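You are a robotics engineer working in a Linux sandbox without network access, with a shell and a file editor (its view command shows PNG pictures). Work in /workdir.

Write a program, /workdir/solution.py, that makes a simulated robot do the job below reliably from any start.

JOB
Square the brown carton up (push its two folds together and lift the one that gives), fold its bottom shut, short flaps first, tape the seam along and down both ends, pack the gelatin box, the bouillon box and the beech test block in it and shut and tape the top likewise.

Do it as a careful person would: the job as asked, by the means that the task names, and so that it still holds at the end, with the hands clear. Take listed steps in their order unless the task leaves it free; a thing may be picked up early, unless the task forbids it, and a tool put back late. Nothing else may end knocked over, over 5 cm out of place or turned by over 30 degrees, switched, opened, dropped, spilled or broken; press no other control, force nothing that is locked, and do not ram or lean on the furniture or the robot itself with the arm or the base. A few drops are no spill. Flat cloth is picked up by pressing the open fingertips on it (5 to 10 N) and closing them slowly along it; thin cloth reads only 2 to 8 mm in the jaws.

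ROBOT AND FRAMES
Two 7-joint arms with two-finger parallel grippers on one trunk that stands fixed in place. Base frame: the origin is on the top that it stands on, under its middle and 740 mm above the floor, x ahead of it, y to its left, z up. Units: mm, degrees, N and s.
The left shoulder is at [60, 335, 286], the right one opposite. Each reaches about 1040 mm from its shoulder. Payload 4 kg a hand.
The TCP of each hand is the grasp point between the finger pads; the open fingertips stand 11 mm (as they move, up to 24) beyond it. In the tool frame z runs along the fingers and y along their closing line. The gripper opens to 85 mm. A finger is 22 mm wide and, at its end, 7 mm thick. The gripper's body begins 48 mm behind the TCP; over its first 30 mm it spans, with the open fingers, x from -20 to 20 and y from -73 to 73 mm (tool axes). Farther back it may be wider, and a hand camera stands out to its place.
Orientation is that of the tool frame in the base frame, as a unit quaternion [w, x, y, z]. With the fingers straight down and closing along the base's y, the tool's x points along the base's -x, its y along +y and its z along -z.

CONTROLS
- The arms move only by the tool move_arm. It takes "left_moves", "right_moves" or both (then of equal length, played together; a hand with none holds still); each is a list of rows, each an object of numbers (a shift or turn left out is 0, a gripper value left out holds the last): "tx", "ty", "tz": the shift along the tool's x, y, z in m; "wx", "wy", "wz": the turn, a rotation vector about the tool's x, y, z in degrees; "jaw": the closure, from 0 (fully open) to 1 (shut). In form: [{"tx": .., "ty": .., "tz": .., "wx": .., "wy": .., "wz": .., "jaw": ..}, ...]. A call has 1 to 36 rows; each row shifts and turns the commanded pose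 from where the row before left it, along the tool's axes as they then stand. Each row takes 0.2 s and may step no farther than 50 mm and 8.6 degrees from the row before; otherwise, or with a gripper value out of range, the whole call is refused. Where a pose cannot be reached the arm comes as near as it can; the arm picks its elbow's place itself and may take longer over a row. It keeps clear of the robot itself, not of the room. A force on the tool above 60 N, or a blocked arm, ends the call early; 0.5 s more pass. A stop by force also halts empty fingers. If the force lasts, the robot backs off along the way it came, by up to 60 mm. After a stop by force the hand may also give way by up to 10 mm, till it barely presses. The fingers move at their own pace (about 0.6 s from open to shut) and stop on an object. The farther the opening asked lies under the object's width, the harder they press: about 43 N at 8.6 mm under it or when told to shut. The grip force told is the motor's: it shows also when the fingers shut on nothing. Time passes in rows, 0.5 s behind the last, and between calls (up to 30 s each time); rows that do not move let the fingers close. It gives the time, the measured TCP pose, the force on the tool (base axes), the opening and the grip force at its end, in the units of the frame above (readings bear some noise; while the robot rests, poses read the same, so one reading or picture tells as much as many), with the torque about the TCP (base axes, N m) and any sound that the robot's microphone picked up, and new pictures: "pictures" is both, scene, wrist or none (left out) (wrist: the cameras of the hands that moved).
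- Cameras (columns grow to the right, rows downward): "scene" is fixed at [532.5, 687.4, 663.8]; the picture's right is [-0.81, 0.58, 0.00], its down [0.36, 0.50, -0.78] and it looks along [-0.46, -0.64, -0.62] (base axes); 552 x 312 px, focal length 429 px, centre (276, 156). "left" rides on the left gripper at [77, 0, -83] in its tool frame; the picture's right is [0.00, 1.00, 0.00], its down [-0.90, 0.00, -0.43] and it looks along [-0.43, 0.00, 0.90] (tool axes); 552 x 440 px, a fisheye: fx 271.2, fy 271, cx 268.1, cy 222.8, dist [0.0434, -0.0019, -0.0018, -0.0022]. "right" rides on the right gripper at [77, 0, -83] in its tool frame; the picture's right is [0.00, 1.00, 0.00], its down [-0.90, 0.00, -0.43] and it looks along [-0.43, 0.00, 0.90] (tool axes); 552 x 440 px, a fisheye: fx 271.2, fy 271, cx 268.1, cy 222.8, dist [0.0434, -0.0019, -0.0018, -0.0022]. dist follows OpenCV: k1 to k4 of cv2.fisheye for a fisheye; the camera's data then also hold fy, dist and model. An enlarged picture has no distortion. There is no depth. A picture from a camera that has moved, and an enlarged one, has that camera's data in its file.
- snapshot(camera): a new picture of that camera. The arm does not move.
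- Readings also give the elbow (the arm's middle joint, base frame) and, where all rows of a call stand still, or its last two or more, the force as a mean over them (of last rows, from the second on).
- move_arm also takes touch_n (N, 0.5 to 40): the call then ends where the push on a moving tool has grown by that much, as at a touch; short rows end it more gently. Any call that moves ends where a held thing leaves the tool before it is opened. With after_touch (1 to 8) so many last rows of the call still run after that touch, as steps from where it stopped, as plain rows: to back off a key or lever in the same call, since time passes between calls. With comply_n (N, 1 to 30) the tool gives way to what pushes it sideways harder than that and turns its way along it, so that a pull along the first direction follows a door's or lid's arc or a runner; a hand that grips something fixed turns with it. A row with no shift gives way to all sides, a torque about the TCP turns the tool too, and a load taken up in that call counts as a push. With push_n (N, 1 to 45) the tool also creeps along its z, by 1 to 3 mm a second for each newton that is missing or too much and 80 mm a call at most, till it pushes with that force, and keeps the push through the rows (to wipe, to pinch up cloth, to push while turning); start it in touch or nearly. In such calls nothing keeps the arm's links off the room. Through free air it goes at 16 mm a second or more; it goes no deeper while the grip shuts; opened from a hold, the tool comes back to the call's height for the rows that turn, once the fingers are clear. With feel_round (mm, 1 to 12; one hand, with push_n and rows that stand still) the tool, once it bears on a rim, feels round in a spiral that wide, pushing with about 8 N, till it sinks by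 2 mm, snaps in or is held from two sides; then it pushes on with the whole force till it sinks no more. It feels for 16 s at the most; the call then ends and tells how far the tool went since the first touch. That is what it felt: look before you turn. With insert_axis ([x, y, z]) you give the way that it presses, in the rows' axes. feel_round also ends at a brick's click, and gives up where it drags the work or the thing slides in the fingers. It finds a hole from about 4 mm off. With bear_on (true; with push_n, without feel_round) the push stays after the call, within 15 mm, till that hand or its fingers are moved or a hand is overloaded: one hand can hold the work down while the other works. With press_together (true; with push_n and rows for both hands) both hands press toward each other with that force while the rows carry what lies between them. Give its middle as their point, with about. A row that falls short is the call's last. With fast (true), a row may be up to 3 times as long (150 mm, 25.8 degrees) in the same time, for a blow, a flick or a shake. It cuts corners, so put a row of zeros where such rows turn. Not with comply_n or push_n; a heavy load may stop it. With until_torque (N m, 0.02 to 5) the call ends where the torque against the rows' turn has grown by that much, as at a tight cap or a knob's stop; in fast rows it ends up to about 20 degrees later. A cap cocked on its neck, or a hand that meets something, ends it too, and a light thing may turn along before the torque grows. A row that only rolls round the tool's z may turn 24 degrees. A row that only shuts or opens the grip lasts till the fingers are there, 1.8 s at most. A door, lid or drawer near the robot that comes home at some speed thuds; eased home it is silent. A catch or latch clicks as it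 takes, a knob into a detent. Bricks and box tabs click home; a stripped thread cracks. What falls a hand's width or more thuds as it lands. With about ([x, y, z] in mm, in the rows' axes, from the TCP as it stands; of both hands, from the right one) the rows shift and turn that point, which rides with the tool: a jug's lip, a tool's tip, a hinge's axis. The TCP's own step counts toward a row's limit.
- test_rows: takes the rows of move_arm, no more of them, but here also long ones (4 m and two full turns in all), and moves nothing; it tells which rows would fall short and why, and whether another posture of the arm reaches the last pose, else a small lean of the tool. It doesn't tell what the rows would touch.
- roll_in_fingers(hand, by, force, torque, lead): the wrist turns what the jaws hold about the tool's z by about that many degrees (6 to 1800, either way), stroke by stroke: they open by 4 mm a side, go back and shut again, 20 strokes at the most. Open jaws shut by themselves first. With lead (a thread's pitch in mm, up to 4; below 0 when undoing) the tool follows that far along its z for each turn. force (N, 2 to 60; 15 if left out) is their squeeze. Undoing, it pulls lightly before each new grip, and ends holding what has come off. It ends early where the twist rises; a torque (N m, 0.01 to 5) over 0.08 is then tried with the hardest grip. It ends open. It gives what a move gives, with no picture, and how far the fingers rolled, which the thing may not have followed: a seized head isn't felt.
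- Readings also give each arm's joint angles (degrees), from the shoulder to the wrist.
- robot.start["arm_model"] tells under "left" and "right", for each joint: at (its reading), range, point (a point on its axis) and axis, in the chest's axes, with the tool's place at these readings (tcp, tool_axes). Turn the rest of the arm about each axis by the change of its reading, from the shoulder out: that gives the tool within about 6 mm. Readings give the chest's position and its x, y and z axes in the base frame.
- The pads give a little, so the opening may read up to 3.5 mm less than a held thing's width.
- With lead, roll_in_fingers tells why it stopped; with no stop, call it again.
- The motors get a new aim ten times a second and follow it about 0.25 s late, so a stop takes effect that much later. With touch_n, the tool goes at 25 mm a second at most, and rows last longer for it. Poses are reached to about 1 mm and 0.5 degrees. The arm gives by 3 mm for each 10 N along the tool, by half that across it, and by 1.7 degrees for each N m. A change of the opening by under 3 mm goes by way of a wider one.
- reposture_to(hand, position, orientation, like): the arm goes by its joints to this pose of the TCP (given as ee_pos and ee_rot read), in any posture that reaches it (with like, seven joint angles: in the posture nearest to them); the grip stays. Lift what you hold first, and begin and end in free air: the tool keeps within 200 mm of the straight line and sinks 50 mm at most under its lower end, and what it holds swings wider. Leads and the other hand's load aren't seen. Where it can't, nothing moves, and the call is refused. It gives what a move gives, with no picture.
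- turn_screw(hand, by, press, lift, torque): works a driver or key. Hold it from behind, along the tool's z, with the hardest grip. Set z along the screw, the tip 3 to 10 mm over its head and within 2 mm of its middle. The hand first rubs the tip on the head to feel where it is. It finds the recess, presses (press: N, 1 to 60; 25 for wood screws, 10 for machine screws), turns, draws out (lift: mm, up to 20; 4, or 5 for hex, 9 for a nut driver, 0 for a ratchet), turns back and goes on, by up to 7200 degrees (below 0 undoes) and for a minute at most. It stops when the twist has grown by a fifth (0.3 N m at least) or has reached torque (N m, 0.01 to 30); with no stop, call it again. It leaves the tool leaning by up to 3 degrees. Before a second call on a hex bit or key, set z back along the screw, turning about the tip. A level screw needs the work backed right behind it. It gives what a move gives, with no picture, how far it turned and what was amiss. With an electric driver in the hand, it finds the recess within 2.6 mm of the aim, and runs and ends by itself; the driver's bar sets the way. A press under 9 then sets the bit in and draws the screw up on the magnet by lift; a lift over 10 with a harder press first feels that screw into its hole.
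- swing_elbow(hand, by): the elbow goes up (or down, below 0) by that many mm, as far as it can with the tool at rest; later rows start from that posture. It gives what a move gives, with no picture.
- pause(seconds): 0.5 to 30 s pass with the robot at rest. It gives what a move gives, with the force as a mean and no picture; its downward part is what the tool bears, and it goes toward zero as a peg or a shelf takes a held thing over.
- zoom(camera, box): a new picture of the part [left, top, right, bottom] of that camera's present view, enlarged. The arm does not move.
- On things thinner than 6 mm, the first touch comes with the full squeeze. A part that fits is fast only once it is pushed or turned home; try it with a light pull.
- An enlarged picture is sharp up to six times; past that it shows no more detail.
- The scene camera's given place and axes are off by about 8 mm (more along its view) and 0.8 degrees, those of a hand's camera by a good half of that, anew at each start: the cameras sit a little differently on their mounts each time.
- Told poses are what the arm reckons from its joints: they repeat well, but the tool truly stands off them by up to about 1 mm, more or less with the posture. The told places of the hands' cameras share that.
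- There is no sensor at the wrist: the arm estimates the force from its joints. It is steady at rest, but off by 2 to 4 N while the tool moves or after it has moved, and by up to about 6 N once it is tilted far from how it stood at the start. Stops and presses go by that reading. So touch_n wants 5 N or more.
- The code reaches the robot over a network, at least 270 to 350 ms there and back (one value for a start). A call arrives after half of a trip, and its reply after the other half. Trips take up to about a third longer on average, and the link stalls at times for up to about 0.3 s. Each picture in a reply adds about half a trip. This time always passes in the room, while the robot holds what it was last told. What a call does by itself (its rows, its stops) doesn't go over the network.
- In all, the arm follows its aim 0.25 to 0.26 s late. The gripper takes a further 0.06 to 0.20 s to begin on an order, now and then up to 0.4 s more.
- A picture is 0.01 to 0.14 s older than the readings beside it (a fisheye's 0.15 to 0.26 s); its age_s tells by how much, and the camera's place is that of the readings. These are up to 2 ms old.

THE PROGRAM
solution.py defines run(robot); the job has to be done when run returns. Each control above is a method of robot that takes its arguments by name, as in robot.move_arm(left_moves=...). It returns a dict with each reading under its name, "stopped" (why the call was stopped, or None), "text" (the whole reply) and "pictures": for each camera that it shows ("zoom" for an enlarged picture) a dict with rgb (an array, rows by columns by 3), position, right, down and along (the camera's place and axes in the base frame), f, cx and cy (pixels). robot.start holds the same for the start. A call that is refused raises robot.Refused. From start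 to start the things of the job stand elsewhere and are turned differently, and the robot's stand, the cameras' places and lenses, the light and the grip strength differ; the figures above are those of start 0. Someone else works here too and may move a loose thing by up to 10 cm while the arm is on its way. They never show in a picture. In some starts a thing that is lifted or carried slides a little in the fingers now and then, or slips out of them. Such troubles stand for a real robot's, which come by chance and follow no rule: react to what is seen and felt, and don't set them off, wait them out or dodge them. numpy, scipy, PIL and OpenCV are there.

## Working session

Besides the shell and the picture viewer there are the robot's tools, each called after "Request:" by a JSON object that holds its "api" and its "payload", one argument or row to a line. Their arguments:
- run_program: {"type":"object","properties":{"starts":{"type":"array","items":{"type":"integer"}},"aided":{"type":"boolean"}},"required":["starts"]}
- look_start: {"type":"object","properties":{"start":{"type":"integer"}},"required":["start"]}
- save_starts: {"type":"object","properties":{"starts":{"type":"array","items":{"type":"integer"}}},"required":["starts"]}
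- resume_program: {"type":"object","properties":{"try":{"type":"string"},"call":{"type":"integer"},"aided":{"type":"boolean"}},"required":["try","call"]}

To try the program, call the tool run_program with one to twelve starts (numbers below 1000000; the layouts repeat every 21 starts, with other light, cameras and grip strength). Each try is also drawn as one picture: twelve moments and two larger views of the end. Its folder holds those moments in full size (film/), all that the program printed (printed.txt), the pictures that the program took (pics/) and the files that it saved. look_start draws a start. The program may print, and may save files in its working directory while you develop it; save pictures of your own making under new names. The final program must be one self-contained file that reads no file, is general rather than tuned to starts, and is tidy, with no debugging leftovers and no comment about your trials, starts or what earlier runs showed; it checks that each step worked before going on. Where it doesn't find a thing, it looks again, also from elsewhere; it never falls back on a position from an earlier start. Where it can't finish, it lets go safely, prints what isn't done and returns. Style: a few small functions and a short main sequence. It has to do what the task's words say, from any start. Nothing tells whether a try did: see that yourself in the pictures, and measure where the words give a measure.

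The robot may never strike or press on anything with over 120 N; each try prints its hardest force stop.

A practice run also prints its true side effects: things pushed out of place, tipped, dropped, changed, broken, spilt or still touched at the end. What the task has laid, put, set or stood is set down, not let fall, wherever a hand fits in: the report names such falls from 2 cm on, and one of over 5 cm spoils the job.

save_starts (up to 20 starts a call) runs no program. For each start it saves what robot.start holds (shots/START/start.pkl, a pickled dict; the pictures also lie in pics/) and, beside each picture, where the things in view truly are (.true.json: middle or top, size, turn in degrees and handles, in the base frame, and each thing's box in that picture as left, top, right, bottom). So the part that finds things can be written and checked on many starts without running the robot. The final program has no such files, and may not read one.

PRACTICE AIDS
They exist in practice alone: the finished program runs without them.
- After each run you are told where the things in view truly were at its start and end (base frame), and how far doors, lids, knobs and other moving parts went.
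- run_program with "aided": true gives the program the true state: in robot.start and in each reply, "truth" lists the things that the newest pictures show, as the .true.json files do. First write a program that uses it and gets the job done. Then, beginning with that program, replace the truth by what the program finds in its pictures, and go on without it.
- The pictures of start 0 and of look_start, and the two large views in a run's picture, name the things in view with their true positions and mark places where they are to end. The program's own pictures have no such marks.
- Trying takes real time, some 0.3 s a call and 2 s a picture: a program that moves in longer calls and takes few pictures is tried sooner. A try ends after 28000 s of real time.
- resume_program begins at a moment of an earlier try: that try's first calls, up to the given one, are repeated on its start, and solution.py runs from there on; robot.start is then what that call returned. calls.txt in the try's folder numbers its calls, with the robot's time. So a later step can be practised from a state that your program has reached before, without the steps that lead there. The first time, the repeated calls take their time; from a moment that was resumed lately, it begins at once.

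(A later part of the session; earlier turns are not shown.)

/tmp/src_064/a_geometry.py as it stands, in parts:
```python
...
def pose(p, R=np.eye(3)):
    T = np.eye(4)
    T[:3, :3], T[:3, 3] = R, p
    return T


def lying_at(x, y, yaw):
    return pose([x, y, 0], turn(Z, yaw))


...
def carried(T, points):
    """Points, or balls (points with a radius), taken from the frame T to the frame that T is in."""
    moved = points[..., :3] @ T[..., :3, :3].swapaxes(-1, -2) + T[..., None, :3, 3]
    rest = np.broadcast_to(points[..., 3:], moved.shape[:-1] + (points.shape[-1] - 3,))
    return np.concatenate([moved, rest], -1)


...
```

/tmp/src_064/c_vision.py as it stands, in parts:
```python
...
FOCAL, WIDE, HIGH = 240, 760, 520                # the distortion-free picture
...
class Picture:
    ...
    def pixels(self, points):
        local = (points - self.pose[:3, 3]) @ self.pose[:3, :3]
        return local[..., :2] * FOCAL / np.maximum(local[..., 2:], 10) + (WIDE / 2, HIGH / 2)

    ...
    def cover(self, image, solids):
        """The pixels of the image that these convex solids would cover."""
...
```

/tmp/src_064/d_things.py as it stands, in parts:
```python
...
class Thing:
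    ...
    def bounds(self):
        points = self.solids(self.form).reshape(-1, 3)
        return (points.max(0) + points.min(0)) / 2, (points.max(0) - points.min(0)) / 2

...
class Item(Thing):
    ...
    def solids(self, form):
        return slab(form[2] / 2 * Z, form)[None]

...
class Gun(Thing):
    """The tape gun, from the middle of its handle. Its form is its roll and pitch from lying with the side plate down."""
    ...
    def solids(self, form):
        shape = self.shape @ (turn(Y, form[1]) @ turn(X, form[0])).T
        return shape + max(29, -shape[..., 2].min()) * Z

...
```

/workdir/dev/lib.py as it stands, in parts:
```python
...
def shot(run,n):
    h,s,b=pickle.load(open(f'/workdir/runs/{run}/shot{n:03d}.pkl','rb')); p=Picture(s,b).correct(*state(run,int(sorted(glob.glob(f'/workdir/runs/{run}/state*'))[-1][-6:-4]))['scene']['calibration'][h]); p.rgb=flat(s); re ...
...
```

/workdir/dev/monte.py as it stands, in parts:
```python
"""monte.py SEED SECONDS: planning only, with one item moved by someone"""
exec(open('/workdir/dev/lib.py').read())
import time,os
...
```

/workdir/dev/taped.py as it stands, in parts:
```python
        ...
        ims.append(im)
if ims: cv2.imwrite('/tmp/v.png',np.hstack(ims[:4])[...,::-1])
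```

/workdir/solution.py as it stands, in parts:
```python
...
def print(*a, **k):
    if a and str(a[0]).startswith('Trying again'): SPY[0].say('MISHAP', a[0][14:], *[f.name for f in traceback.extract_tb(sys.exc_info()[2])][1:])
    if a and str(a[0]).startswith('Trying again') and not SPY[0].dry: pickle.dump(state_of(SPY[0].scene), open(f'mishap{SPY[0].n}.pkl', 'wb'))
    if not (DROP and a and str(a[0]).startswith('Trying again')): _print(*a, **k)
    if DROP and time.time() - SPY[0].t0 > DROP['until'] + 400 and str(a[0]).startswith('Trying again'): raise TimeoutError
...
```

Request:
{"api": "run_program", "payload": {
  "starts": [75,80,98,79,74,82,77,78,73,84,86,76]
}}

```text
start 75: the program ran to its end; ended at 1538 s after 456 calls; force stops 0; side effects: none; picture: runs/065_start75/film.png
truly, at the start (base frame, mm): brown carton middle [99.0, 123.0, 2.0], turned 123.0 degrees; gelatin box middle [85.0, -157.0, 15.0], turned 148.0 degrees; brown carton inside top [137.0, 147.0, 79.0], turned 123.0 degrees; bouillon box middle [300.0, -28.0, 16.0], turned 61.0 degrees; beech test block middle [194.0, -123.0, 18.0], turned 129.0 degrees; brown carton left bottom flap middle [190.0, 140.0, 8.0], turned to 0.0 degrees (shut 90.0, open 0.0); brown carton left wall middle [119.0, 94.0, 8.0], turned to 2.0 degrees (shut 90.0, open 0.0); brown carton front bottom flap middle [174.0, 172.0, 2.0], turned to 0.0 degrees (shut 90.0, open 0.0); brown carton back bottom flap middle [92.0, 297.0, 11.0], turned to 0.0 degrees (shut 90.0, open 0.0); brown carton left top flap middle [48.0, 47.0, 8.0], turned to 0.0 degrees (shut 90.0, open 0.0)
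truly, at the end (base frame, mm): brown carton middle [227.0, -165.0, 127.0], turned 0.0 degrees; gelatin box middle [-128.0, 368.0, 15.0], turned 45.0 degrees; brown carton inside top [227.0, -88.0, 171.0], turned 0.0 degrees; bouillon box middle [-47.0, 448.0, 16.0], turned -45.0 degrees; beech test block middle [416.0, -16.0, 18.0], turned -89.0 degrees; brown carton front bottom flap middle [227.0, -134.0, 200.0], turned to 53.1 degrees (shut 90.0, open 0.0); brown carton right bottom flap middle [304.0, -86.0, 174.0], turned to 88.8 degrees (shut 90.0, open 0.0); brown carton right wall middle [342.0, -88.0, 127.0], turned to 87.4 degrees (shut 90.0, open 0.0); blue drive gear middle [543.0, -469.0, 12.0], turned 155.0 degrees; brown carton back bottom flap middle [234.0, -42.0, 200.0], turned to 53.1 degrees (shut 90.0, open 0.0); brown carton left bottom flap middle [157.0, -90.0, 174.0], turned to 88.9 degrees (shut 90.0, open 0.0); brown carton front top flap middle [227.0, -164.0, 38.0], turned to 0.7 degrees (shut 90.0, open 0.0)
truly, parts that move: brown carton left bottom flap turns from 90 (shut) to 0 (open) degrees: 0 at the start, 0 to 163.7 on the way, 88.9 at the end; brown carton left wall turns from 90 (shut) to 0 (open) degrees: 2 at the start, 2 to 135 on the way, 87.4 at the end; brown carton front bottom flap turns from 90 (shut) to 0 (open) degrees: 0 at the start, -0.3 to 90.3 on the way, 53.1 at the end; brown carton back bottom flap turns from 90 (shut) to 0 (open) degrees: 0 at the start, 0 to 90.3 on the way, 53.1 at the end; brown carton left top flap turns from 90 (shut) to 0 (open) degrees: 0 at the start, -0.6 to 0 on the way, -0.6 at the end; brown carton back wall turns from 90 (shut) to 0 (open) degrees: 178 at the start, 45 to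 178 on the way, 92.6 at the end; brown carton front top flap turns from 90 (shut) to 0 (open) degrees: 0 at the start, 0 to 2 on the way, 0.7 at the end; brown carton back top flap turns from 90 (shut) to 0 (open) degrees: 0 at the start, 0 to 1.8 on the way, 0.2 at the end
FAILED 10 tape the bottom TimeoutError()
reached 10 call 452 clock 1538 real 2331

start 80: the program ran to its end; ended at 1682 s after 502 calls; force stops 0; side effects: none; picture: runs/065_start80/film.png
truly, at the start (base frame, mm): brown carton middle [44.0, 157.0, 2.0], turned 135.0 degrees; gelatin box middle [98.0, -120.0, 15.0], turned -146.0 degrees; brown carton inside top [75.0, 189.0, 79.0], turned 135.0 degrees; bouillon box middle [217.0, 15.0, 16.0], turned 35.0 degrees; beech test block middle [313.0, 72.0, 18.0], turned -79.0 degrees; brown carton left bottom flap middle [129.0, 192.0, 8.0], turned to 0.0 degrees (shut 90.0, open 0.0)
truly, at the end (base frame, mm): brown carton middle [230.0, -164.0, 127.0], turned 0.0 degrees; gelatin box middle [16.0, -249.0, 14.0], turned 141.0 degrees; brown carton inside top [230.0, -88.0, 171.0], turned 0.0 degrees; bouillon box middle [-177.0, 80.0, 16.0], turned 135.0 degrees; beech test block middle [416.0, -15.0, 18.0], turned 90.0 degrees; brown carton front bottom flap middle [230.0, -134.0, 200.0], turned to 53.2 degrees (shut 90.0, open 0.0); brown carton right bottom flap middle [307.0, -86.0, 174.0], turned to 88.8 degrees (shut 90.0, open 0.0); brown carton right wall middle [345.0, -87.0, 127.0], turned to 87.4 degrees (shut 90.0, open 0.0); blue drive gear middle [542.0, -469.0, 12.0], turned 155.0 degrees; brown carton left bottom flap middle [160.0, -89.0, 174.0], turned to 88.9 degrees (shut 90.0,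 open 0.0); brown carton back bottom flap middle [237.0, -41.0, 200.0], turned to 53.1 degrees (shut 90.0, open 0.0); brown carton front top flap middle [230.0, -164.0, 38.0], turned to 1.3 degrees (shut 90.0, open 0.0)
truly, parts that move: brown carton left bottom flap turns from 90 (shut) to 0 (open) degrees: 0 at the start, 0 to 164.5 on the way, 88.9 at the end; brown carton front bottom flap turns from 90 (shut) to 0 (open) degrees: 0 at the start, -0.1 to 90.3 on the way, 53.2 at the end; brown carton left wall turns from 90 (shut) to 0 (open) degrees: 2 at the start, 2 to 135 on the way, 87.4 at the end; brown carton left top flap turns from 90 (shut) to 0 (open) degrees: 0 at the start, 0 to 0 on the way, 0 at the end; brown carton back bottom flap turns from 90 (shut) to 0 (open) degrees: 0 at the start, -0.1 to 90.3 on the way, 53.1 at the end; brown carton front top flap turns from 90 (shut) to 0 (open) degrees: 0 at the start, 0 to 1.7 on the way, 1.3 at the end; brown carton back top flap turns from 90 (shut) to 0 (open) degrees: 0 at the start, 0 to 2 on the way, 0.4 at the end; brown carton back wall turns from 90 (shut) to 0 (open) degrees: 178 at the start, 45 to 178 on the way, 92.6 at the end
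FAILED 10 tape the bottom TimeoutError()
reached 10 call 500 clock 1682 real 2464

start 98: the program ran to its end; ended at 1381 s after 431 calls; force stops 0; side effects: none; picture: runs/065_start98/film.png
truly, at the start (base frame, mm): brown carton middle [194.0, -36.0, 2.0], turned -97.0 degrees; gelatin box middle [201.0, 306.0, 15.0], turned 56.0 degrees; brown carton inside top [150.0, -30.0, 79.0], turned -97.0 degrees; bouillon box middle [180.0, 178.0, 16.0], turned 1.0 degrees; beech test block middle [13.0, 238.0, 18.0], turned -160.0 degrees; carton leaflet middle [484.0, 4.0, 133.0], turned -98.0 degrees; brown carton left top flap middle [283.0, -11.0, 8.0], turned to 0.0 degrees (shut 90.0, open 0.0); brown carton front top flap middle [283.0, -47.0, 2.0], turned to 0.0 degrees (shut 90.0, open 0.0); brown carton left wall middle [199.0, -1.0, 8.0], turned to 2.0 degrees (shut 90.0, open 0.0); brown carton back top flap middle [264.0, -195.0, 11.0], turned to 0.0 degrees (shut 90.0, open 0.0); brown carton left bottom flap middle [115.0, 10.0, 8.0], turned to 0.0 degrees (shut 90.0, open 0.0); brown carton front bottom flap middle [106.0, -24.0, 2.0], turned to 0.0 degrees (shut 90.0, open 0.0); brown carton back wall middle [176.0, -184.0, 11.0], turned to 178.0 degrees (shut 90.0, open 0.0); brown carton back bottom flap middle [87.0, -173.0, 11.0], turned to 0.0 degrees (shut 90.0, open 0.0)
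truly, at the end (base frame, mm): brown carton middle [156.0, 89.0, 127.0], turned -92.0 degrees; gelatin box middle [432.0, 304.0, 15.0], turned 45.0 degrees; bouillon box middle [-33.0, -112.0, 16.0], turned -135.0 degrees; beech test block middle [13.0, 238.0, 18.0], turned -160.0 degrees; brown carton left bottom flap middle [236.0, 160.0, 175.0], turned to 87.2 degrees (shut 90.0, open 0.0); brown carton left wall middle [237.0, 198.0, 127.0], turned to 89.9 degrees (shut 90.0, open 0.0); brown carton back bottom flap middle [280.0, 85.0, 200.0], turned to 52.7 degrees (shut 90.0, open 0.0); brown carton front bottom flap middle [187.0, 88.0, 200.0], turned to 53.0 degrees (shut 90.0, open 0.0); brown carton left top flap middle [237.0, 198.0, 42.0], turned to 0.0 degrees (shut 90.0, open 0.0); brown carton back wall middle [310.0, 84.0, 127.0], turned to 90.1 degrees (shut 90.0, open 0.0)
truly, parts that move: brown carton left top flap turns from 90 (shut) to 0 (open) degrees: 0 at the start, 0 to 0 on the way, 0 at the end; brown carton front top flap turns from 90 (shut) to 0 (open) degrees: 0 at the start, 0 to 2.1 on the way, 0.8 at the end; brown carton left wall turns from 90 (shut) to 0 (open) degrees: 2 at the start, 2 to 135 on the way, 89.9 at the end; brown carton back top flap turns from 90 (shut) to 0 (open) degrees: 0 at the start, -0.2 to 1.8 on the way, 0.4 at the end; brown carton left bottom flap turns from 90 (shut) to 0 (open) degrees: 0 at the start, 0 to 162.8 on the way, 87.2 at the end; brown carton front bottom flap turns from 90 (shut) to 0 (open) degrees: 0 at the start, -0.1 to 90.3 on the way, 53 at the end; brown carton back wall turns from 90 (shut) to 0 (open) degrees: 178 at the start, 45 to 178 on the way, 90.1 at the end; brown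 carton back bottom flap turns from 90 (shut) to 0 (open) degrees: 0 at the start, 0 to 90.3 on the way, 52.7 at the end
FAILED 10 tape the bottom OutOfReach('no arm can reach the tape gun')
reached 10 call 431 clock 1381 real 1959

start 79: the program ran to its end; ended at 1656 s after 484 calls; force stops 0; side effects: none; picture: runs/065_start79/film.png
truly, at the start (base frame, mm): brown carton middle [140.0, 23.0, 2.0], turned 86.0 degrees; brown carton inside top [185.0, 21.0, 79.0], turned 86.0 degrees; bouillon box middle [110.0, -172.0, 16.0], turned -171.0 degrees; beech test block middle [253.0, -210.0, 18.0], turned -85.0 degrees
truly, at the end (base frame, mm): brown carton middle [234.0, -170.0, 127.0], turned 1.0 degrees; gelatin box middle [0.0, -206.0, 15.0], turned -84.0 degrees; brown carton inside top [232.0, -93.0, 171.0], turned 1.0 degrees; bouillon box middle [-112.0, -177.0, 16.0], turned 90.0 degrees; beech test block middle [-126.0, -352.0, 18.0], turned 90.0 degrees; brown carton front bottom flap middle [233.0, -132.0, 177.0], turned to 90.3 degrees (shut 90.0, open 0.0); red tape gun middle [300.0, -65.0, 228.0], turned 4.0 degrees; brown carton right bottom flap middle [309.0, -90.0, 173.0], turned to 90.2 degrees (shut 90.0, open 0.0); brown carton right wall middle [347.0, -90.0, 126.0], turned to 87.4 degrees (shut 90.0, open 0.0); brown carton back bottom flap middle [238.0, -55.0, 177.0], turned to 90.3 degrees (shut 90.0, open 0.0); brown carton front top flap middle [234.0, -169.0, 38.0], turned to 1.5 degrees (shut 90.0, open 0.0)
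truly, parts that move: brown carton back bottom flap turns from 90 (shut) to 0 (open) degrees: 0 at the start, 0 to 90.4 on the way, 90.3 at the end; brown carton back wall turns from 90 (shut) to 0 (open) degrees: 178 at the start, 46 to 178 on the way, 92.6 at the end; brown carton back top flap turns from 90 (shut) to 0 (open) degrees: 0 at the start, -0.5 to 2.5 on the way, 1.2 at the end; brown carton front bottom flap turns from 90 (shut) to 0 (open) degrees: 0 at the start, -0.1 to 90.3 on the way, 90.3 at the end; brown carton left bottom flap turns from 90 (shut) to 0 (open) degrees: 0 at the start, 0 to 166.5 on the way, 90.7 at the end; brown carton left wall turns from 90 (shut) to 0 (open) degrees: 2 at the start, 2 to 134 on the way, 87.4 at the end; brown carton front top flap turns from 90 (shut) to 0 (open) degrees: 0 at the start, 0 to 2.2 on the way, 1.5 at the end; brown carton left top flap turns from 90 (shut) to 0 (open) degrees: 0 at the start, 0 to 1.9 on the way, 0.6 at the end
FAILED 10 tape the bottom TimeoutError()
reached 10 call 482 clock 1655 real 2435

start 74: the program ran to its end; ended at 1665 s after 461 calls; force stops 0; side effects: loan tape gun on the floor; picture: runs/065_start74/film.png
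truly, at the start (base frame, mm): brown carton middle [142.0, 80.0, 2.0], turned 90.0 degrees; gelatin box middle [-5.0, -224.0, 15.0], turned -79.0 degrees; brown carton inside top [187.0, 80.0, 79.0], turned 90.0 degrees; bouillon box middle [128.0, -230.0, 16.0], turned 30.0 degrees; beech test block middle [217.0, -94.0, 18.0], turned -16.0 degrees; brown carton front bottom flap middle [231.0, 80.0, 2.0], turned to 0.0 degrees (shut 90.0, open 0.0); brown carton back bottom flap middle [231.0, 230.0, 11.0], turned to 0.0 degrees (shut 90.0, open 0.0); brown carton left bottom flap middle [227.0, 45.0, 8.0], turned to 0.0 degrees (shut 90.0, open 0.0); brown carton back wall middle [142.0, 230.0, 11.0], turned to 178.0 degrees (shut 90.0, open 0.0); brown carton left wall middle [142.0, 45.0, 8.0], turned to 2.0 degrees (shut 90.0, open 0.0)
truly, at the end (base frame, mm): brown carton middle [235.0, -172.0, 127.0], turned 3.0 degrees; gelatin box middle [-5.0, -224.0, 15.0], turned -79.0 degrees; brown carton inside top [230.0, -95.0, 171.0], turned 3.0 degrees; bouillon box middle [-112.0, -128.0, 16.0], turned 0.0 degrees; beech test block middle [-64.0, 97.0, 18.0], turned 0.0 degrees; brown carton front bottom flap middle [233.0, -133.0, 177.0], turned to 90.3 degrees (shut 90.0, open 0.0); brown carton right bottom flap middle [307.0, -89.0, 173.0], turned to 90.0 degrees (shut 90.0, open 0.0); brown carton right wall middle [345.0, -88.0, 127.0], turned to 87.4 degrees (shut 90.0, open 0.0); brown carton left bottom flap middle [160.0, -101.0, 173.0], turned to 90.0 degrees (shut 90.0, open 0.0); brown carton back bottom flap middle [235.0, -56.0, 177.0], turned to 90.2 degrees (shut 90.0, open 0.0); brown carton front top flap middle [235.0, -171.0, 38.0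], turned to 1.0 degrees (shut 90.0, open 0.0)
truly, parts that move: brown carton front bottom flap turns from 90 (shut) to 0 (open) degrees: 0 at the start, -0.1 to 90.3 on the way, 90.3 at the end; brown carton back bottom flap turns from 90 (shut) to 0 (open) degrees: 0 at the start, 0 to 90.3 on the way, 90.2 at the end; brown carton left bottom flap turns from 90 (shut) to 0 (open) degrees: 0 at the start, 0 to 164.6 on the way, 90 at the end; brown carton back wall turns from 90 (shut) to 0 (open) degrees: 178 at the start, 45 to 178 on the way, 92.6 at the end; brown carton left wall turns from 90 (shut) to 0 (open) degrees: 2 at the start, 2 to 135 on the way, 87.4 at the end; brown carton back top flap turns from 90 (shut) to 0 (open) degrees: 0 at the start, 0 to 2.1 on the way, 1 at the end; brown carton front top flap turns from 90 (shut) to 0 (open) degrees: 0 at the start, 0 to 2 on the way, 1 at the end; brown carton left top flap turns from 90 (shut) to 0 (open) degrees: 0 at the start, 0 to 0 on the way, 0 at the end
FAILED 10 tape the bottom TimeoutError()
reached 10 call 461 clock 1665 real 2543

start 82: the program ran to its end; ended at 1671 s after 478 calls; force stops 0; side effects: none; picture: runs/065_start82/film.png
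truly, at the start (base frame, mm): brown carton middle [28.0, 149.0, 2.0], turned 140.0 degrees; gelatin box middle [92.0, -200.0, 15.0], turned -104.0 degrees; brown carton inside top [57.0, 183.0, 79.0], turned 140.0 degrees; bouillon box middle [175.0, 42.0, 16.0], turned 169.0 degrees; beech test block middle [331.0, -95.0, 18.0], turned 170.0 degrees; brown carton left bottom flap middle [110.0, 191.0, 8.0], turned to 0.0 degrees (shut 90.0, open 0.0); brown carton left wall middle [55.0, 126.0, 8.0], turned to 2.0 degrees (shut 90.0, open 0.0); brown carton front bottom flap middle [85.0, 217.0, 2.0], turned to 0.0 degrees (shut 90.0, open 0.0); brown carton left top flap middle [0.0, 61.0, 8.0], turned to 0.0 degrees (shut 90.0, open 0.0)
truly, at the end (base frame, mm): brown carton middle [228.0, -165.0, 127.0], turned -1.0 degrees; gelatin box middle [22.0, -182.0, 15.0], turned -45.0 degrees; brown carton inside top [229.0, -89.0, 171.0], turned -1.0 degrees; bouillon box middle [437.0, -16.0, 16.0], turned 180.0 degrees; beech test block middle [-77.0, -223.0, 18.0], turned 135.0 degrees; brown carton front bottom flap middle [228.0, -135.0, 200.0], turned to 53.1 degrees (shut 90.0, open 0.0); brown carton right bottom flap middle [306.0, -88.0, 174.0], turned to 88.8 degrees (shut 90.0, open 0.0); brown carton right wall middle [344.0, -90.0, 127.0], turned to 87.4 degrees (shut 90.0, open 0.0); blue drive gear middle [543.0, -469.0, 12.0], turned 155.0 degrees; brown carton back bottom flap middle [236.0, -42.0, 200.0], turned to 53.1 degrees (shut 90.0, open 0.0); brown carton left bottom flap middle [158.0, -89.0, 174.0], turned to 88.8 degrees (shut 90.0, open 0.0); brown carton front top flap middle [228.0, -165.0, 38.0], turned to 0.7 degrees (shut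 90.0, open 0.0)
truly, parts that move: brown carton left bottom flap turns from 90 (shut) to 0 (open) degrees: 0 at the start, 0 to 162.9 on the way, 88.8 at the end; brown carton left wall turns from 90 (shut) to 0 (open) degrees: 2 at the start, 2 to 135 on the way, 87.4 at the end; brown carton front bottom flap turns from 90 (shut) to 0 (open) degrees: 0 at the start, -0.2 to 90.3 on the way, 53.1 at the end; brown carton left top flap turns from 90 (shut) to 0 (open) degrees: 0 at the start, 0 to 0 on the way, 0 at the end; brown carton back top flap turns from 90 (shut) to 0 (open) degrees: 0 at the start, 0 to 2.2 on the way, 1.4 at the end; brown carton back wall turns from 90 (shut) to 0 (open) degrees: 178 at the start, 45 to 178 on the way, 92.6 at the end; brown carton back bottom flap turns from 90 (shut) to 0 (open) degrees: 0 at the start, 0 to 90.3 on the way, 53.1 at the end; brown carton front top flap turns from 90 (shut) to 0 (open) degrees: 0 at the start, -0.5 to 1.8 on the way, 0.7 at the end
FAILED 10 tape the bottom TimeoutError()
reached 10 call 478 clock 1670 real 2410

start 77: the program ran to its end; ended at 1604 s after 492 calls; force stops 0; side effects: none; picture: runs/065_start77/film.png
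truly, at the start (base frame, mm): brown carton middle [194.0, -36.0, 2.0], turned -97.0 degrees; gelatin box middle [201.0, 306.0, 15.0], turned 56.0 degrees; brown carton inside top [150.0, -30.0, 79.0], turned -97.0 degrees; bouillon box middle [180.0, 178.0, 16.0], turned 1.0 degrees; beech test block middle [13.0, 238.0, 18.0], turned -160.0 degrees; carton leaflet middle [484.0, 4.0, 133.0], turned -98.0 degrees; brown carton left top flap middle [283.0, -11.0, 8.0], turned to 0.0 degrees (shut 90.0, open 0.0); brown carton front top flap middle [283.0, -47.0, 2.0], turned to 0.0 degrees (shut 90.0, open 0.0); brown carton left wall middle [199.0, -1.0, 8.0], turned to 2.0 degrees (shut 90.0, open 0.0); brown carton back top flap middle [264.0, -195.0, 11.0], turned to 0.0 degrees (shut 90.0, open 0.0); brown carton left bottom flap middle [115.0, 10.0, 8.0], turned to 0.0 degrees (shut 90.0, open 0.0); brown carton back wall middle [176.0, -184.0, 11.0], turned to 178.0 degrees (shut 90.0, open 0.0); brown carton front bottom flap middle [106.0, -24.0, 2.0], turned to 0.0 degrees (shut 90.0, open 0.0); blue drive gear middle [198.0, 765.0, 12.0], turned -70.0 degrees; brown carton back bottom flap middle [87.0, -173.0, 11.0], turned to 0.0 degrees (shut 90.0, open 0.0)
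truly, at the end (base frame, mm): brown carton middle [175.0, 87.0, 127.0], turned -91.0 degrees; gelatin box middle [433.0, 303.0, 15.0], turned 135.0 degrees; bouillon box middle [-31.0, -111.0, 16.0], turned -135.0 degrees; beech test block middle [-1.0, 280.0, 17.0], turned -165.0 degrees; brown carton left bottom flap middle [254.0, 159.0, 175.0], turned to 88.1 degrees (shut 90.0, open 0.0); brown carton left wall middle [255.0, 197.0, 127.0], turned to 89.9 degrees (shut 90.0, open 0.0); brown carton back bottom flap middle [298.0, 84.0, 200.0], turned to 52.8 degrees (shut 90.0, open 0.0); brown carton front bottom flap middle [206.0, 86.0, 200.0], turned to 52.9 degrees (shut 90.0, open 0.0); brown carton left top flap middle [255.0, 198.0, 42.0], turned to -1.1 degrees (shut 90.0, open 0.0); brown carton back wall middle [329.0, 83.0, 127.0], turned to 90.1 degrees (shut 90.0, open 0.0)
truly, parts that move: brown carton left top flap turns from 90 (shut) to 0 (open) degrees: 0 at the start, -1.2 to 1.2 on the way, -1.1 at the end; brown carton front top flap turns from 90 (shut) to 0 (open) degrees: 0 at the start, -0.2 to 1.6 on the way, -0.2 at the end; brown carton left wall turns from 90 (shut) to 0 (open) degrees: 2 at the start, 2 to 135 on the way, 89.9 at the end; brown carton back top flap turns from 90 (shut) to 0 (open) degrees: 0 at the start, -0.4 to 2.9 on the way, 1.7 at the end; brown carton left bottom flap turns from 90 (shut) to 0 (open) degrees: 0 at the start, 0 to 165.4 on the way, 88.1 at the end; brown carton back wall turns from 90 (shut) to 0 (open) degrees: 178 at the start, 45 to 178 on the way, 90.1 at the end; brown carton front bottom flap turns from 90 (shut) to 0 (open) degrees: 0 at the start, -0.4 to 90.3 on the way, 52.9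 at the end; brown carton back bottom flap turns from 90 (shut) to 0 (open) degrees: 0 at the start, 0 to 90.3 on the way, 52.8 at the end
solution.py:1052: RuntimeWarning: Mean of empty slice.
  return slipped(x) if covered(x).mean() > 0.7 and near(slipped(x), core, 60, 25) else core
  ret = ret.dtype.type(ret / rcount)
FAILED 10 tape the bottom TimeoutError()
reached 10 call 492 clock 1604 real 2406

start 78: the program ran to its end; ended at 1644 s after 452 calls; force stops 0; side effects: loan tape gun on the floor; picture: runs/065_start78/film.png
truly, at the start (base frame, mm): brown carton middle [142.0, 80.0, 2.0], turned 90.0 degrees; gelatin box middle [152.0, -93.0, 15.0], turned -51.0 degrees; brown carton inside top [187.0, 80.0, 79.0], turned 90.0 degrees; bouillon box middle [252.0, -159.0, 16.0], turned 101.0 degrees; beech test block middle [145.0, -243.0, 18.0], turned 4.0 degrees; brown carton back bottom flap middle [231.0, 230.0, 11.0], turned to 0.0 degrees (shut 90.0, open 0.0); brown carton front bottom flap middle [231.0, 80.0, 2.0], turned to 0.0 degrees (shut 90.0, open 0.0); brown carton left bottom flap middle [227.0, 45.0, 8.0], turned to 0.0 degrees (shut 90.0, open 0.0); brown carton back wall middle [142.0, 230.0, 11.0], turned to 178.0 degrees (shut 90.0, open 0.0); brown carton left wall middle [142.0, 45.0, 8.0], turned to 2.0 degrees (shut 90.0, open 0.0)
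truly, at the end (base frame, mm): brown carton middle [250.0, -178.0, 127.0], turned -7.0 degrees; gelatin box middle [15.0, -161.0, 15.0], turned 135.0 degrees; brown carton inside top [260.0, -102.0, 171.0], turned -7.0 degrees; bouillon box middle [-81.0, -97.0, 16.0], turned -135.0 degrees; beech test block middle [-96.0, -208.0, 18.0], turned -44.0 degrees; brown carton front bottom flap middle [254.0, -148.0, 200.0], turned to 53.2 degrees (shut 90.0, open 0.0); brown carton right bottom flap middle [336.0, -110.0, 174.0], turned to 88.8 degrees (shut 90.0, open 0.0); brown carton right wall middle [374.0, -117.0, 127.0], turned to 87.4 degrees (shut 90.0, open 0.0); brown carton back bottom flap middle [272.0, -57.0, 200.0], turned to 53.2 degrees (shut 90.0, open 0.0); brown carton left bottom flap middle [190.0, -94.0, 174.0], turned to 89.4 degrees (shut 90.0, open 0.0); brown carton front top flap middle [250.0, -177.0, 38.0], turned to 1.6 degrees (shut 90.0, open 0.0)
truly, parts that move: brown carton back bottom flap turns from 90 (shut) to 0 (open) degrees: 0 at the start, 0 to 90.3 on the way, 53.2 at the end; brown carton front bottom flap turns from 90 (shut) to 0 (open) degrees: 0 at the start, -0.1 to 90.3 on the way, 53.2 at the end; brown carton left bottom flap turns from 90 (shut) to 0 (open) degrees: 0 at the start, 0 to 167.9 on the way, 89.4 at the end; brown carton back wall turns from 90 (shut) to 0 (open) degrees: 178 at the start, 45 to 178 on the way, 92.6 at the end; brown carton left wall turns from 90 (shut) to 0 (open) degrees: 2 at the start, 2 to 135 on the way, 87.4 at the end; brown carton back top flap turns from 90 (shut) to 0 (open) degrees: 0 at the start, 0 to 2.3 on the way, 0.1 at the end; brown carton front top flap turns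 from 90 (shut) to 0 (open) degrees: 0 at the start, 0 to 1.8 on the way, 1.6 at the end; brown carton left top flap turns from 90 (shut) to 0 (open) degrees: 0 at the start, 0 to 0 on the way, 0 at the end
FAILED 10 tape the bottom TimeoutError()
reached 10 call 452 clock 1644 real 2395

start 73: the program ran to its end; ended at 1569 s after 478 calls; force stops 0; side effects: none; picture: runs/065_start73/film.png
truly, at the start (base frame, mm): brown carton middle [44.0, 157.0, 2.0], turned 135.0 degrees; gelatin box middle [100.0, -170.0, 15.0], turned 27.0 degrees; brown carton inside top [75.0, 189.0, 79.0], turned 135.0 degrees; bouillon box middle [196.0, -2.0, 16.0], turned 80.0 degrees; beech test block middle [302.0, 76.0, 18.0], turned 50.0 degrees; brown carton left bottom flap middle [129.0, 192.0, 8.0], turned to 0.0 degrees (shut 90.0, open 0.0); brown carton left wall middle [69.0, 132.0, 8.0], turned to 2.0 degrees (shut 90.0, open 0.0); brown carton front bottom flap middle [107.0, 220.0, 2.0], turned to 0.0 degrees (shut 90.0, open 0.0); brown carton left top flap middle [9.0, 72.0, 8.0], turned to 0.0 degrees (shut 90.0, open 0.0)
truly, at the end (base frame, mm): brown carton middle [239.0, -172.0, 127.0], turned 3.0 degrees; gelatin box middle [-1.0, -161.0, 15.0], turned 45.0 degrees; brown carton inside top [235.0, -96.0, 171.0], turned 3.0 degrees; bouillon box middle [-171.0, 72.0, 16.0], turned 130.0 degrees; beech test block middle [416.0, -16.0, 18.0], turned 90.0 degrees; brown carton front bottom flap middle [237.0, -134.0, 177.0], turned to 90.3 degrees (shut 90.0, open 0.0); brown carton right bottom flap middle [312.0, -90.0, 173.0], turned to 90.0 degrees (shut 90.0, open 0.0); brown carton right wall middle [350.0,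 -90.0, 127.0], turned to 87.4 degrees (shut 90.0, open 0.0); blue drive gear middle [542.0, -469.0, 12.0], turned 155.0 degrees; brown carton back bottom flap middle [240.0, -57.0, 177.0], turned to 90.3 degrees (shut 90.0, open 0.0); brown carton front top flap middle [239.0, -171.0, 38.0], turned to 2.1 degrees (shut 90.0, open 0.0)
truly, parts that move: brown carton left bottom flap turns from 90 (shut) to 0 (open) degrees: 0 at the start, 0 to 165.9 on the way, 90 at the end; brown carton left wall turns from 90 (shut) to 0 (open) degrees: 2 at the start, 2 to 135 on the way, 87.4 at the end; brown carton front bottom flap turns from 90 (shut) to 0 (open) degrees: 0 at the start, -0.1 to 90.3 on the way, 90.3 at the end; brown carton left top flap turns from 90 (shut) to 0 (open) degrees: 0 at the start, 0 to 0 on the way, 0 at the end; brown carton back bottom flap turns from 90 (shut) to 0 (open) degrees: 0 at the start, 0 to 90.3 on the way, 90.3 at the end; brown carton front top flap turns from 90 (shut) to 0 (open) degrees: 0 at the start, 0 to 3.1 on the way, 2.1 at the end; brown carton back top flap turns from 90 (shut) to 0 (open) degrees: 0 at the start, 0 to 2.4 on the way, 0.3 at the end; brown carton back wall turns from 90 (shut) to 0 (open) degrees: 178 at the start, 45 to 178 on the way, 92.6 at the end
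FAILED 10 tape the bottom TimeoutError()
reached 10 call 478 clock 1569 real 2328

start 84: the program ran to its end; ended at 1573 s after 505 calls; force stops 0; side effects: loan tape gun is still touched; picture: runs/065_start84/film.png
truly, at the start (base frame, mm): brown carton middle [142.0, 80.0, 2.0], turned 90.0 degrees; gelatin box middle [57.0, -193.0, 15.0], turned -5.0 degrees; brown carton inside top [187.0, 80.0, 79.0], turned 90.0 degrees; bouillon box middle [163.0, -244.0, 16.0], turned 6.0 degrees; beech test block middle [262.0, -197.0, 18.0], turned 138.0 degrees; brown carton back bottom flap middle [231.0, 230.0, 11.0], turned to 0.0 degrees (shut 90.0, open 0.0); brown carton front bottom flap middle [231.0, 80.0, 2.0], turned to 0.0 degrees (shut 90.0, open 0.0); brown carton left bottom flap middle [227.0, 45.0, 8.0], turned to 0.0 degrees (shut 90.0, open 0.0); brown carton back wall middle [142.0, 230.0, 11.0], turned to 178.0 degrees (shut 90.0, open 0.0); brown carton left wall middle [142.0, 45.0, 8.0], turned to 2.0 degrees (shut 90.0, open 0.0)
truly, at the end (base frame, mm): brown carton middle [231.0, -166.0, 127.0], turned 1.0 degrees; gelatin box middle [16.0, -161.0, 15.0], turned -45.0 degrees; brown carton inside top [229.0, -90.0, 171.0], turned 1.0 degrees; bouillon box middle [-96.0, -209.0, 16.0], turned 45.0 degrees; beech test block middle [-80.0, -97.0, 18.0], turned -45.0 degrees; brown carton front bottom flap middle [230.0, -128.0, 177.0], turned to 90.3 degrees (shut 90.0, open 0.0); brown carton right bottom flap middle [306.0, -87.0, 173.0], turned to 90.0 degrees (shut 90.0, open 0.0); brown carton right wall middle [344.0, -88.0, 127.0], turned to 87.5 degrees (shut 90.0, open 0.0); brown carton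 back bottom flap middle [235.0, -51.0, 177.0], turned to 90.2 degrees (shut 90.0, open 0.0); brown carton front top flap middle [231.0, -166.0, 38.0], turned to 0.9 degrees (shut 90.0, open 0.0)
truly, parts that move: brown carton back bottom flap turns from 90 (shut) to 0 (open) degrees: 0 at the start, 0 to 90.3 on the way, 90.2 at the end; brown carton front bottom flap turns from 90 (shut) to 0 (open) degrees: 0 at the start, -0.1 to 90.3 on the way, 90.3 at the end; brown carton left bottom flap turns from 90 (shut) to 0 (open) degrees: 0 at the start, 0 to 164.6 on the way, 90 at the end; brown carton back wall turns from 90 (shut) to 0 (open) degrees: 178 at the start, 45 to 178 on the way, 92.5 at the end; brown carton left wall turns from 90 (shut) to 0 (open) degrees: 2 at the start, 2 to 135 on the way, 87.5 at the end; brown carton back top flap turns from 90 (shut) to 0 (open) degrees: 0 at the start, -1.1 to 2.4 on the way, -0.4 at the end; brown carton front top flap turns from 90 (shut) to 0 (open) degrees: 0 at the start, 0 to 2.6 on the way, 0.9 at the end; brown carton left top flap turns from 90 (shut) to 0 (open) degrees: 0 at the start, 0 to 0 on the way, -0 at the end
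FAILED 10 tape the bottom TimeoutError()
reached 10 call 505 clock 1573 real 2390

start 86: the program ran to its end; ended at 1643 s after 504 calls; force stops 0; side effects: none; picture: runs/065_start86/film.png
truly, at the start (base frame, mm): brown carton middle [164.0, -35.0, 2.0], turned -85.0 degrees; gelatin box middle [317.0, 240.0, 15.0], turned 72.0 degrees; brown carton inside top [120.0, -39.0, 79.0], turned -85.0 degrees; bouillon box middle [62.0, 139.0, 16.0], turned 95.0 degrees; beech test block middle [119.0, 230.0, 18.0], turned 38.0 degrees; carton leaflet middle [514.0, -5.0, 133.0], turned -89.0 degrees; brown carton left top flap middle [246.0, 8.0, 8.0], turned to 0.0 degrees (shut 90.0, open 0.0); brown carton front top flap middle [253.0, -27.0, 2.0], turned to 0.0 degrees (shut 90.0, open 0.0); brown carton back top flap middle [266.0, -176.0, 11.0], turned to 0.0 degrees (shut 90.0, open 0.0); brown carton left wall middle [161.0, 0.0, 8.0], turned to 2.0 degrees (shut 90.0, open 0.0); brown carton back wall middle [178.0, -184.0, 11.0], turned to 178.0 degrees (shut 90.0, open 0.0); brown carton left bottom flap middle [76.0, -8.0, 8.0], turned to 0.0 degrees (shut 90.0, open 0.0); brown carton front bottom flap middle [76.0, -43.0, 2.0], turned to 0.0 degrees (shut 90.0, open 0.0); brown carton back bottom flap middle [89.0, -192.0, 11.0], turned to 0.0 degrees (shut 90.0, open 0.0)
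truly, at the end (base frame, mm): brown carton middle [159.0, 88.0, 127.0], turned -90.0 degrees; gelatin box middle [432.0, 273.0, 15.0], turned -45.0 degrees; bouillon box middle [465.0, 383.0, 16.0], turned -45.0 degrees; beech test block middle [-32.0, 208.0, 18.0], turned 45.0 degrees; brown carton left bottom flap middle [235.0, 159.0, 174.0], turned to 88.5 degrees (shut 90.0, open 0.0); brown carton left wall middle [236.0, 197.0, 127.0], turned to 88.1 degrees (shut 90.0, open 0.0); brown carton back bottom flap middle [282.0, 83.0, 200.0], turned to 53.1 degrees (shut 90.0, open 0.0); red tape gun middle [172.0, 354.0, 27.0], turned 127.0 degrees; brown carton front bottom flap middle [190.0, 88.0, 200.0], turned to 53.1 degrees (shut 90.0, open 0.0); brown carton left top flap middle [236.0, 197.0, 42.0], turned to 0.6 degrees (shut 90.0, open 0.0); brown carton back wall middle [313.0, 83.0, 127.0], turned to 91.9 degrees (shut 90.0, open 0.0)
truly, parts that move: brown carton left top flap turns from 90 (shut) to 0 (open) degrees: 0 at the start, 0 to 0.7 on the way, 0.6 at the end; brown carton front top flap turns from 90 (shut) to 0 (open) degrees: 0 at the start, 0 to 1.7 on the way, 0.8 at the end; brown carton back top flap turns from 90 (shut) to 0 (open) degrees: 0 at the start, -0.2 to 2.6 on the way, 0.7 at the end; brown carton left wall turns from 90 (shut) to 0 (open) degrees: 2 at the start, 2 to 135 on the way, 88.1 at the end; brown carton back wall turns from 90 (shut) to 0 (open) degrees: 178 at the start, 45 to 178 on the way, 91.9 at the end; brown carton left bottom flap turns from 90 (shut) to 0 (open) degrees: 0 at the start, 0 to 165.2 on the way, 88.5 at the end; brown carton front bottom flap turns from 90 (shut) to 0 (open) degrees: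 0 at the start, -0.1 to 90.3 on the way, 53.1 at the end; brown carton back bottom flap turns from 90 (shut) to 0 (open) degrees: 0 at the start, 0 to 90.3 on the way, 53.1 at the end
FAILED 10 tape the bottom OutOfReach('no arm can reach the tape gun')
reached 10 call 504 clock 1643 real 2417

start 76: the program ran to its end; ended at 1338 s after 414 calls; force stops 0; side effects: none; picture: runs/065_start76/film.png
truly, at the start (base frame, mm): brown carton middle [44.0, 157.0, 2.0], turned 135.0 degrees; gelatin box middle [83.0, -147.0, 15.0], turned 171.0 degrees; brown carton inside top [75.0, 189.0, 79.0], turned 135.0 degrees; bouillon box middle [156.0, -78.0, 16.0], turned 109.0 degrees; beech test block middle [344.0, 2.0, 18.0], turned -120.0 degrees; brown carton left bottom flap middle [129.0, 192.0, 8.0], turned to 0.0 degrees (shut 90.0, open 0.0); brown carton left wall middle [69.0, 132.0, 8.0], turned to 2.0 degrees (shut 90.0, open 0.0); brown carton front bottom flap middle [107.0, 220.0, 2.0], turned to 0.0 degrees (shut 90.0, open 0.0)
truly, at the end (base frame, mm): brown carton middle [195.0, -253.0, 127.0], turned -29.0 degrees; gelatin box middle [0.0, -144.0, 15.0], turned -45.0 degrees; brown carton inside top [232.0, -186.0, 171.0], turned -29.0 degrees; bouillon box middle [-208.0, 112.0, 16.0], turned 45.0 degrees; beech test block middle [416.0, -16.0, 18.0], turned -89.0 degrees; brown carton right bottom flap middle [300.0, -222.0, 173.0], turned to 90.0 degrees (shut 90.0, open 0.0); brown carton right wall middle [333.0, -242.0, 127.0], turned to 87.4 degrees (shut 90.0, open 0.0); brown carton front bottom flap middle [213.0, -220.0, 177.0], turned to 90.3 degrees (shut 90.0, open 0.0); brown carton back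 bottom flap middle [256.0, -156.0, 177.0], turned to 90.1 degrees (shut 90.0, open 0.0); brown carton right top flap middle [333.0, -242.0, 42.0], turned to 0.0 degrees (shut 90.0, open 0.0); brown carton back wall middle [275.0, -122.0, 127.0], turned to 92.6 degrees (shut 90.0, open 0.0); brown carton front top flap middle [195.0, -252.0, 38.0], turned to 1.7 degrees (shut 90.0, open 0.0); blue drive gear middle [543.0, -469.0, 12.0], turned 155.0 degrees
truly, parts that move: brown carton left bottom flap turns from 90 (shut) to 0 (open) degrees: 0 at the start, 0 to 165.5 on the way, 90 at the end; brown carton left wall turns from 90 (shut) to 0 (open) degrees: 2 at the start, 2 to 135 on the way, 87.4 at the end; brown carton front bottom flap turns from 90 (shut) to 0 (open) degrees: 0 at the start, -0.1 to 90.3 on the way, 90.3 at the end; brown carton left top flap turns from 90 (shut) to 0 (open) degrees: 0 at the start, 0 to 0 on the way, 0 at the end; brown carton back bottom flap turns from 90 (shut) to 0 (open) degrees: 0 at the start, 0 to 90.3 on the way, 90.1 at the end; brown carton back top flap turns from 90 (shut) to 0 (open) degrees: 0 at the start, -0.8 to 2 on the way, -0.8 at the end; brown carton back wall turns from 90 (shut) to 0 (open) degrees: 178 at the start, 45 to 178 on the way, 92.6 at the end; brown carton front top flap turns from 90 (shut) to 0 (open) degrees: 0 at the start, 0 to 1.7 on the way, 1.7 at the end
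reached 11 call 414 clock 1337 real 2016
```

```bash
cd /workdir; cp /tmp/final_064.py solution.py; cat /tmp/m0.txt /tmp/m1.txt | wc -l;  cat /tmp/m0.txt /tmp/m1.txt | grep -v ' ok '; cat > dev/drops.py <<'E'
import re,glob,sys
for f in sorted(glob.glob(f'/workdir/runs/{sys.argv[1]}/log.txt')):
    out=[];n=0;last=''
    for l in open(f):
        m=re.match(r'\s*#(\d+)',l)
        if m: n=m[1]
        if l.startswith('SIMULATED'): out.append(f'\n   #{n} DROP '+re.sub(r'\. *',' ',l[15:].strip()).replace(' at ','').replace(' 0',''))
        elif l.startswith('MISHAP'):
            a,b=l[7:].split('. ',1) if '. ' in l else (l,'')
            if 'left the fingers' in a and out and 'DROP' in out[-1]: continue
            out.append(f'#{n} '+a.replace('the tape gun','G').replace('the ','')[:48]+'/'+'.'.join(w[:8] for w in b.split()[-3:-1]))
        elif l.startswith('see tape gun') and int(n)>100:
            m=re.search(r'at (.*)',l); t=re.sub(r'\.\d*','',m[1]) if m else 'no'; t=re.sub(r' +',' ',t).replace('[ ','[').replace(' [0 0]','')
            if t!=last: out.append('{'+t+'}')
            last=t
        elif l.startswith('ONCE'): out.append('DONE')
    print(f.split('/')[3][9:],*out)
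E
python3 dev/drops.py '065_*'
```

```text
210
73 {[-250 504] -124} 
   #271 DROP gun[-30 197 122 ] tilt 11 {[-49 189] -18} {[-47 188] -20} #312 G came down on something/tape_sea.put_gun_ {[-59 193] -18} {[-58 192] -19} {[-249 504] -123} DONE {[-250 502] -123} 
   #390 DROP gun[-56 100 230 ] tilt 33 {[-184 47] 41 [-90 -19]} #434 bouillon box is nowhere to be seen/recover.find_all #473 bouillon box is nowhere to be seen/recover.find_all
74 {[181 533] -169} 
   #223 DROP gun[ 481 -105 355 ] tilt 90 {no} #269 G is nowhere to be seen/recover.find_all {[-9 999] -65} #302 no arm can reach G/first_in.draw_out {no} #343 G is nowhere to be seen/recover.find_all {[-9 996] -66} #376 no arm can reach G/first_in.draw_out {no} #417 G is nowhere to be seen/recover.find_all #456 G is nowhere to be seen/recover.find_all
75 {[-296 461 ] -124} 
   #231 DROP gun[ 122 -120 426 ] tilt 90 {no} {[-192 30] -55 [-90 -19]} #289 no arm can reach G/take_str.tip_gun_ {[-194 32] -57 [-90 -19]} #315 no arm can reach G/take_str.tip_gun_ {[-194 33] -58 [-90 -19]} #341 no arm can reach G/take_str.tip_gun_ {[-195 32] -57 [-90 -19]} #367 no arm can reach G/take_str.tip_gun_ {[-195 33] -57 [-90 -19]} #393 no arm can reach G/take_str.tip_gun_ {[-195 33] -58 [-90 -19]} #419 no arm can reach G/take_str.tip_gun_ {[-194 32] -57 [-90 -19]} #445 no arm can reach G/take_str.tip_gun_
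76 {[-249 505] -125} 
   #294 DROP gun[350 -58 429 ] tilt 86 {[63 -18] 58 [180 0]} {[60 -23] 58 [180 0]} {[115 -58] 59 [180 0]} {[115 -56] 58 [180 0]} {[149 1] 58 [180 0]} {[148 4] 58 [180 0]} {[-246 510] -124 [180 0]} {[-245 511] -124 [180 0]} {[-247 511 ] -123}
77 #24 a hand met something on its way/shift_it.pick_up {[102 -510] 5} 
   #237 DROP gun[197 191 426 ] tilt 90 {[266 687] -117} {[265 689] -113} {[301 629] -114} {[302 629] -114} {[360 595] -114} {[362 595] -113} 
   #322 DROP gun[-48 195 282 ] tilt 17 {[-71 208] -47} {[-70 207] -46} 
   #361 DROP gun[-71 193 219 ] tilt 27 {[-117 194] -3 [-90 -19]} {[-123 188] -10} #393 G is not where it was/tip_gun_.begin_st {[-117 195] -3 [-90 -19]} {[-123 189] -11} #423 G is not where it was/tip_gun_.begin_st {[-115 195] -3 [-90 -19]} {[-122 186] -10} #453 G is not where it was/tip_gun_.begin_st {[-116 195] -3 [-90 -19]} {[-122 188 ] -10} #483 G is not where it was/tip_gun_.begin_st
78 {[180 532] -169} 
   #208 DROP gun[342 386 183 ] tilt 24 {no} #252 G is nowhere to be seen/recover.find_all #291 G is nowhere to be seen/recover.find_all #330 G is nowhere to be seen/recover.find_all #369 G is nowhere to be seen/recover.find_all #408 G is nowhere to be seen/recover.find_all #447 G is nowhere to be seen/recover.find_all
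79 #31 bouillon box left fingers/shift.move {[134 489] -178} 
   #266 DROP gun[ 313 -119 418 ] tilt 90 {no} {[321 -405] -122} {no} #309 G is not where it was/pick_up_.pick_up {[190 -117] 32 [-90 -19]} #335 no arm can reach G/take_str.tip_gun_ {[124 -563] 40 [-90 -19]} {no} #362 G is not where it was/tip_gun_.begin_st {[148 -614] 46 [-90 -19]} {no} #390 G is not where it was/tip_gun_.begin_st {[146 -615] 46 [-90 -19]} {no} #418 G is not where it was/tip_gun_.begin_st {[149 -613] 49 [-90 -19]} {no} #446 G is not where it was/tip_gun_.begin_st {[143 -615] 48 [-90 -19]} {no} #474 G is not where it was/tip_gun_.begin_st
80 #44 a hand met something on its way/shift_it.pick_up {[-249 505] -125} 
   #280 DROP gun[-106 300 135 ] tilt 10 {[-142 302] -60} {[-143 303] -62} 
   #348 DROP gun[ 65 -75 460 ] tilt 85 {[-126 -80] -61} {[-117 -87] -55} #397 a hand met something on its way/first_in.draw_out {[-126 -81] -58} {[-119 -87] -54} #430 a hand met something on its way/first_in.draw_out {[-112 -73] -72} {[-114 -73] -69} #461 a hand met something on its way/first_in.draw_out {[-83 -73] -81} {[-83 -77] -79} #492 a hand met something on its way/first_in.draw_out
82 {[-287 533] -127} 
   #240 DROP gun[ -2 66 368 ] tilt 46 {[-201 181] -5 [-90 -19]} {[-193 181] -8 [-90 -19]} #292 a hand met something on its way/take_str.tip_gun_ {[-201 177] -8 [-90 -19]} {[-192 176] -11 [-90 -19]} #330 a hand met something on its way/take_str.tip_gun_ {[-200 173] -10 [-90 -19]} {[-191 174] -13 [-90 -19]} #369 a hand met something on its way/take_str.tip_gun_ {[-200 172] -13 [-90 -19]} {[-191 171] -15 [-90 -19]} #406 a hand met something on its way/take_str.tip_gun_ {[-200 168] -15 [-90 -19]} {[-189 166 ] -14 [-90 -19]} #439 a hand met something on its way/take_str.tip_gun_ {[-201 163] -16 [-90 -19]} {[-193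 160] -15 [-90 -19]} #470 a hand met something on its way/take_str.tip_gun_
84 #29 gelatin box left fingers/shift.move {[181 533] -170} 
   #277 DROP gun[272 443 150 ] tilt 17 {[311 506] -176} {[308 504] -178} {[183 534] -169} DONE {[185 534] -169} 
   #371 DROP gun[252 59 319 ] tilt 48 {[13 0] 38} {[24 -4] 41} {[-16 33] 22} {[7 12] 30} #436 G is not where it was/draw_out.begin_st {[30 -13] 70 [180 0]} {[40 -14] 73 [180 0]} #468 a hand met something on its way/first_in.draw_out {[31 -12] 71 [180 0]} {[37 -13] 72 [180 0]} #498 a hand met something on its way/first_in.draw_out
86 
   #29 DROP item[342 247 99 ] tilt 3 {[111 -497] -9} 
   #252 DROP gun[212 163 408 ] tilt 78 {no} {[187 342] 99 [90 -7]} {[211 289] 114} #314 G is not where it was/tip_gun_.begin_st {[213 269] -63 [-90 -19]} #341 no arm can reach G/take_str.tip_gun_ {[213 269] -64 [-90 -19]} #367 no arm can reach G/take_str.tip_gun_ {[212 270] -64 [-90 -19]} #393 no arm can reach G/take_str.tip_gun_ {[210 272] -62 [-90 -19]} #419 no arm can reach G/take_str.tip_gun_ {[212 272] -63 [-90 -19]} #445 no arm can reach G/take_str.tip_gun_ {[212 269] -64 [-90 -19]} #471 no arm can reach G/take_str.tip_gun_ {[210 271] -63 [-90 -19]}
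98 {[104 -510] 5} 
   #189 DROP gun[ 343 -177 324 ] tilt 26 {[338 -170] 82} {[342 -164] 81} #242 a hand met something on its way/first_in.draw_out {[337 -174] 81 [90 -7]} #268 no arm can reach G/take_str.tip_gun_ #294 no arm can reach G/take_str.tip_gun_ {[337 -175] 81 [90 -7]} #320 no arm can reach G/take_str.tip_gun_ {[336 -176] 81 [90 -7]} #346 no arm can reach G/take_str.tip_gun_ {[336 -175] 81 [90 -7]} #372 no arm can reach G/take_str.tip_gun_ {[336 -174] 81 [90 -7]} #398 no arm can reach G/take_str.tip_gun_
```

```bash
cd /workdir; cat > dev/gunpics.py <<'E'
"""gunpics.py run:call ... : the two best views of the gun, at the first sighting after that call"""
exec(open('/workdir/dev/lib.py').read())
cols=[]
for a in sys.argv[1:]:
    st,n=a.split(':'); run=st if '_' in st else '065_start'+st
    for l in open(f'/workdir/runs/{run}/log.txt'):
        m=re.match(r'see tape gun (\[.*?\]) ok=True .* at \[(.*?)\] (\S+) \[(.*?)\]',l)
        if m and eval(m[1])[0]>=int(n): break
    g=Gun(); g.pose=lying_at(*map(float,m[2].split()),float(m[3])); g.form=np.array(m[4].split(),float); c=carried(g.pose,g.bounds()[0][None])
    ps=[shot(run,k) for k in eval(m[1])]; ps.sort(key=lambda p:-p.cover(p.clear,carried(g.pose,g.solids(g.form))).sum()); ims=[]
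    for p in (ps*2)[:2]:
        u=p.pixels(c)[0]; r=190*FOCAL/((c[0]-p.pose[:3,3])@p.pose[:3,2]); k=110/r
        im=cv2.warpAffine(p.rgb,np.array([[k,0,110-k*u[0]],[0,k,110-k*u[1]]]),(220,220),flags=cv2.INTER_CUBIC)
        for s in carried(g.pose,g.solids(g.form))[[0,-1]]: cv2.polylines(im,[cv2.convexHull((((p.pixels(s)-u)*k+110)*16).astype(np.int32))],True,(0,255,0),1,cv2.LINE_AA,4)
        ims.append(im)
    im=np.vstack(ims); cv2.putText(im,a,(4,18),0,.6,(255,255,0),2); cols.append(im)
cv2.imwrite('/tmp/v.png',np.hstack(cols)[...,::-1])
E
python3 dev/gunpics.py 73:390 75:295 77:361 80:348 82:240 84:371 86:252 86:314 98:189
```

```text
(no output)
```

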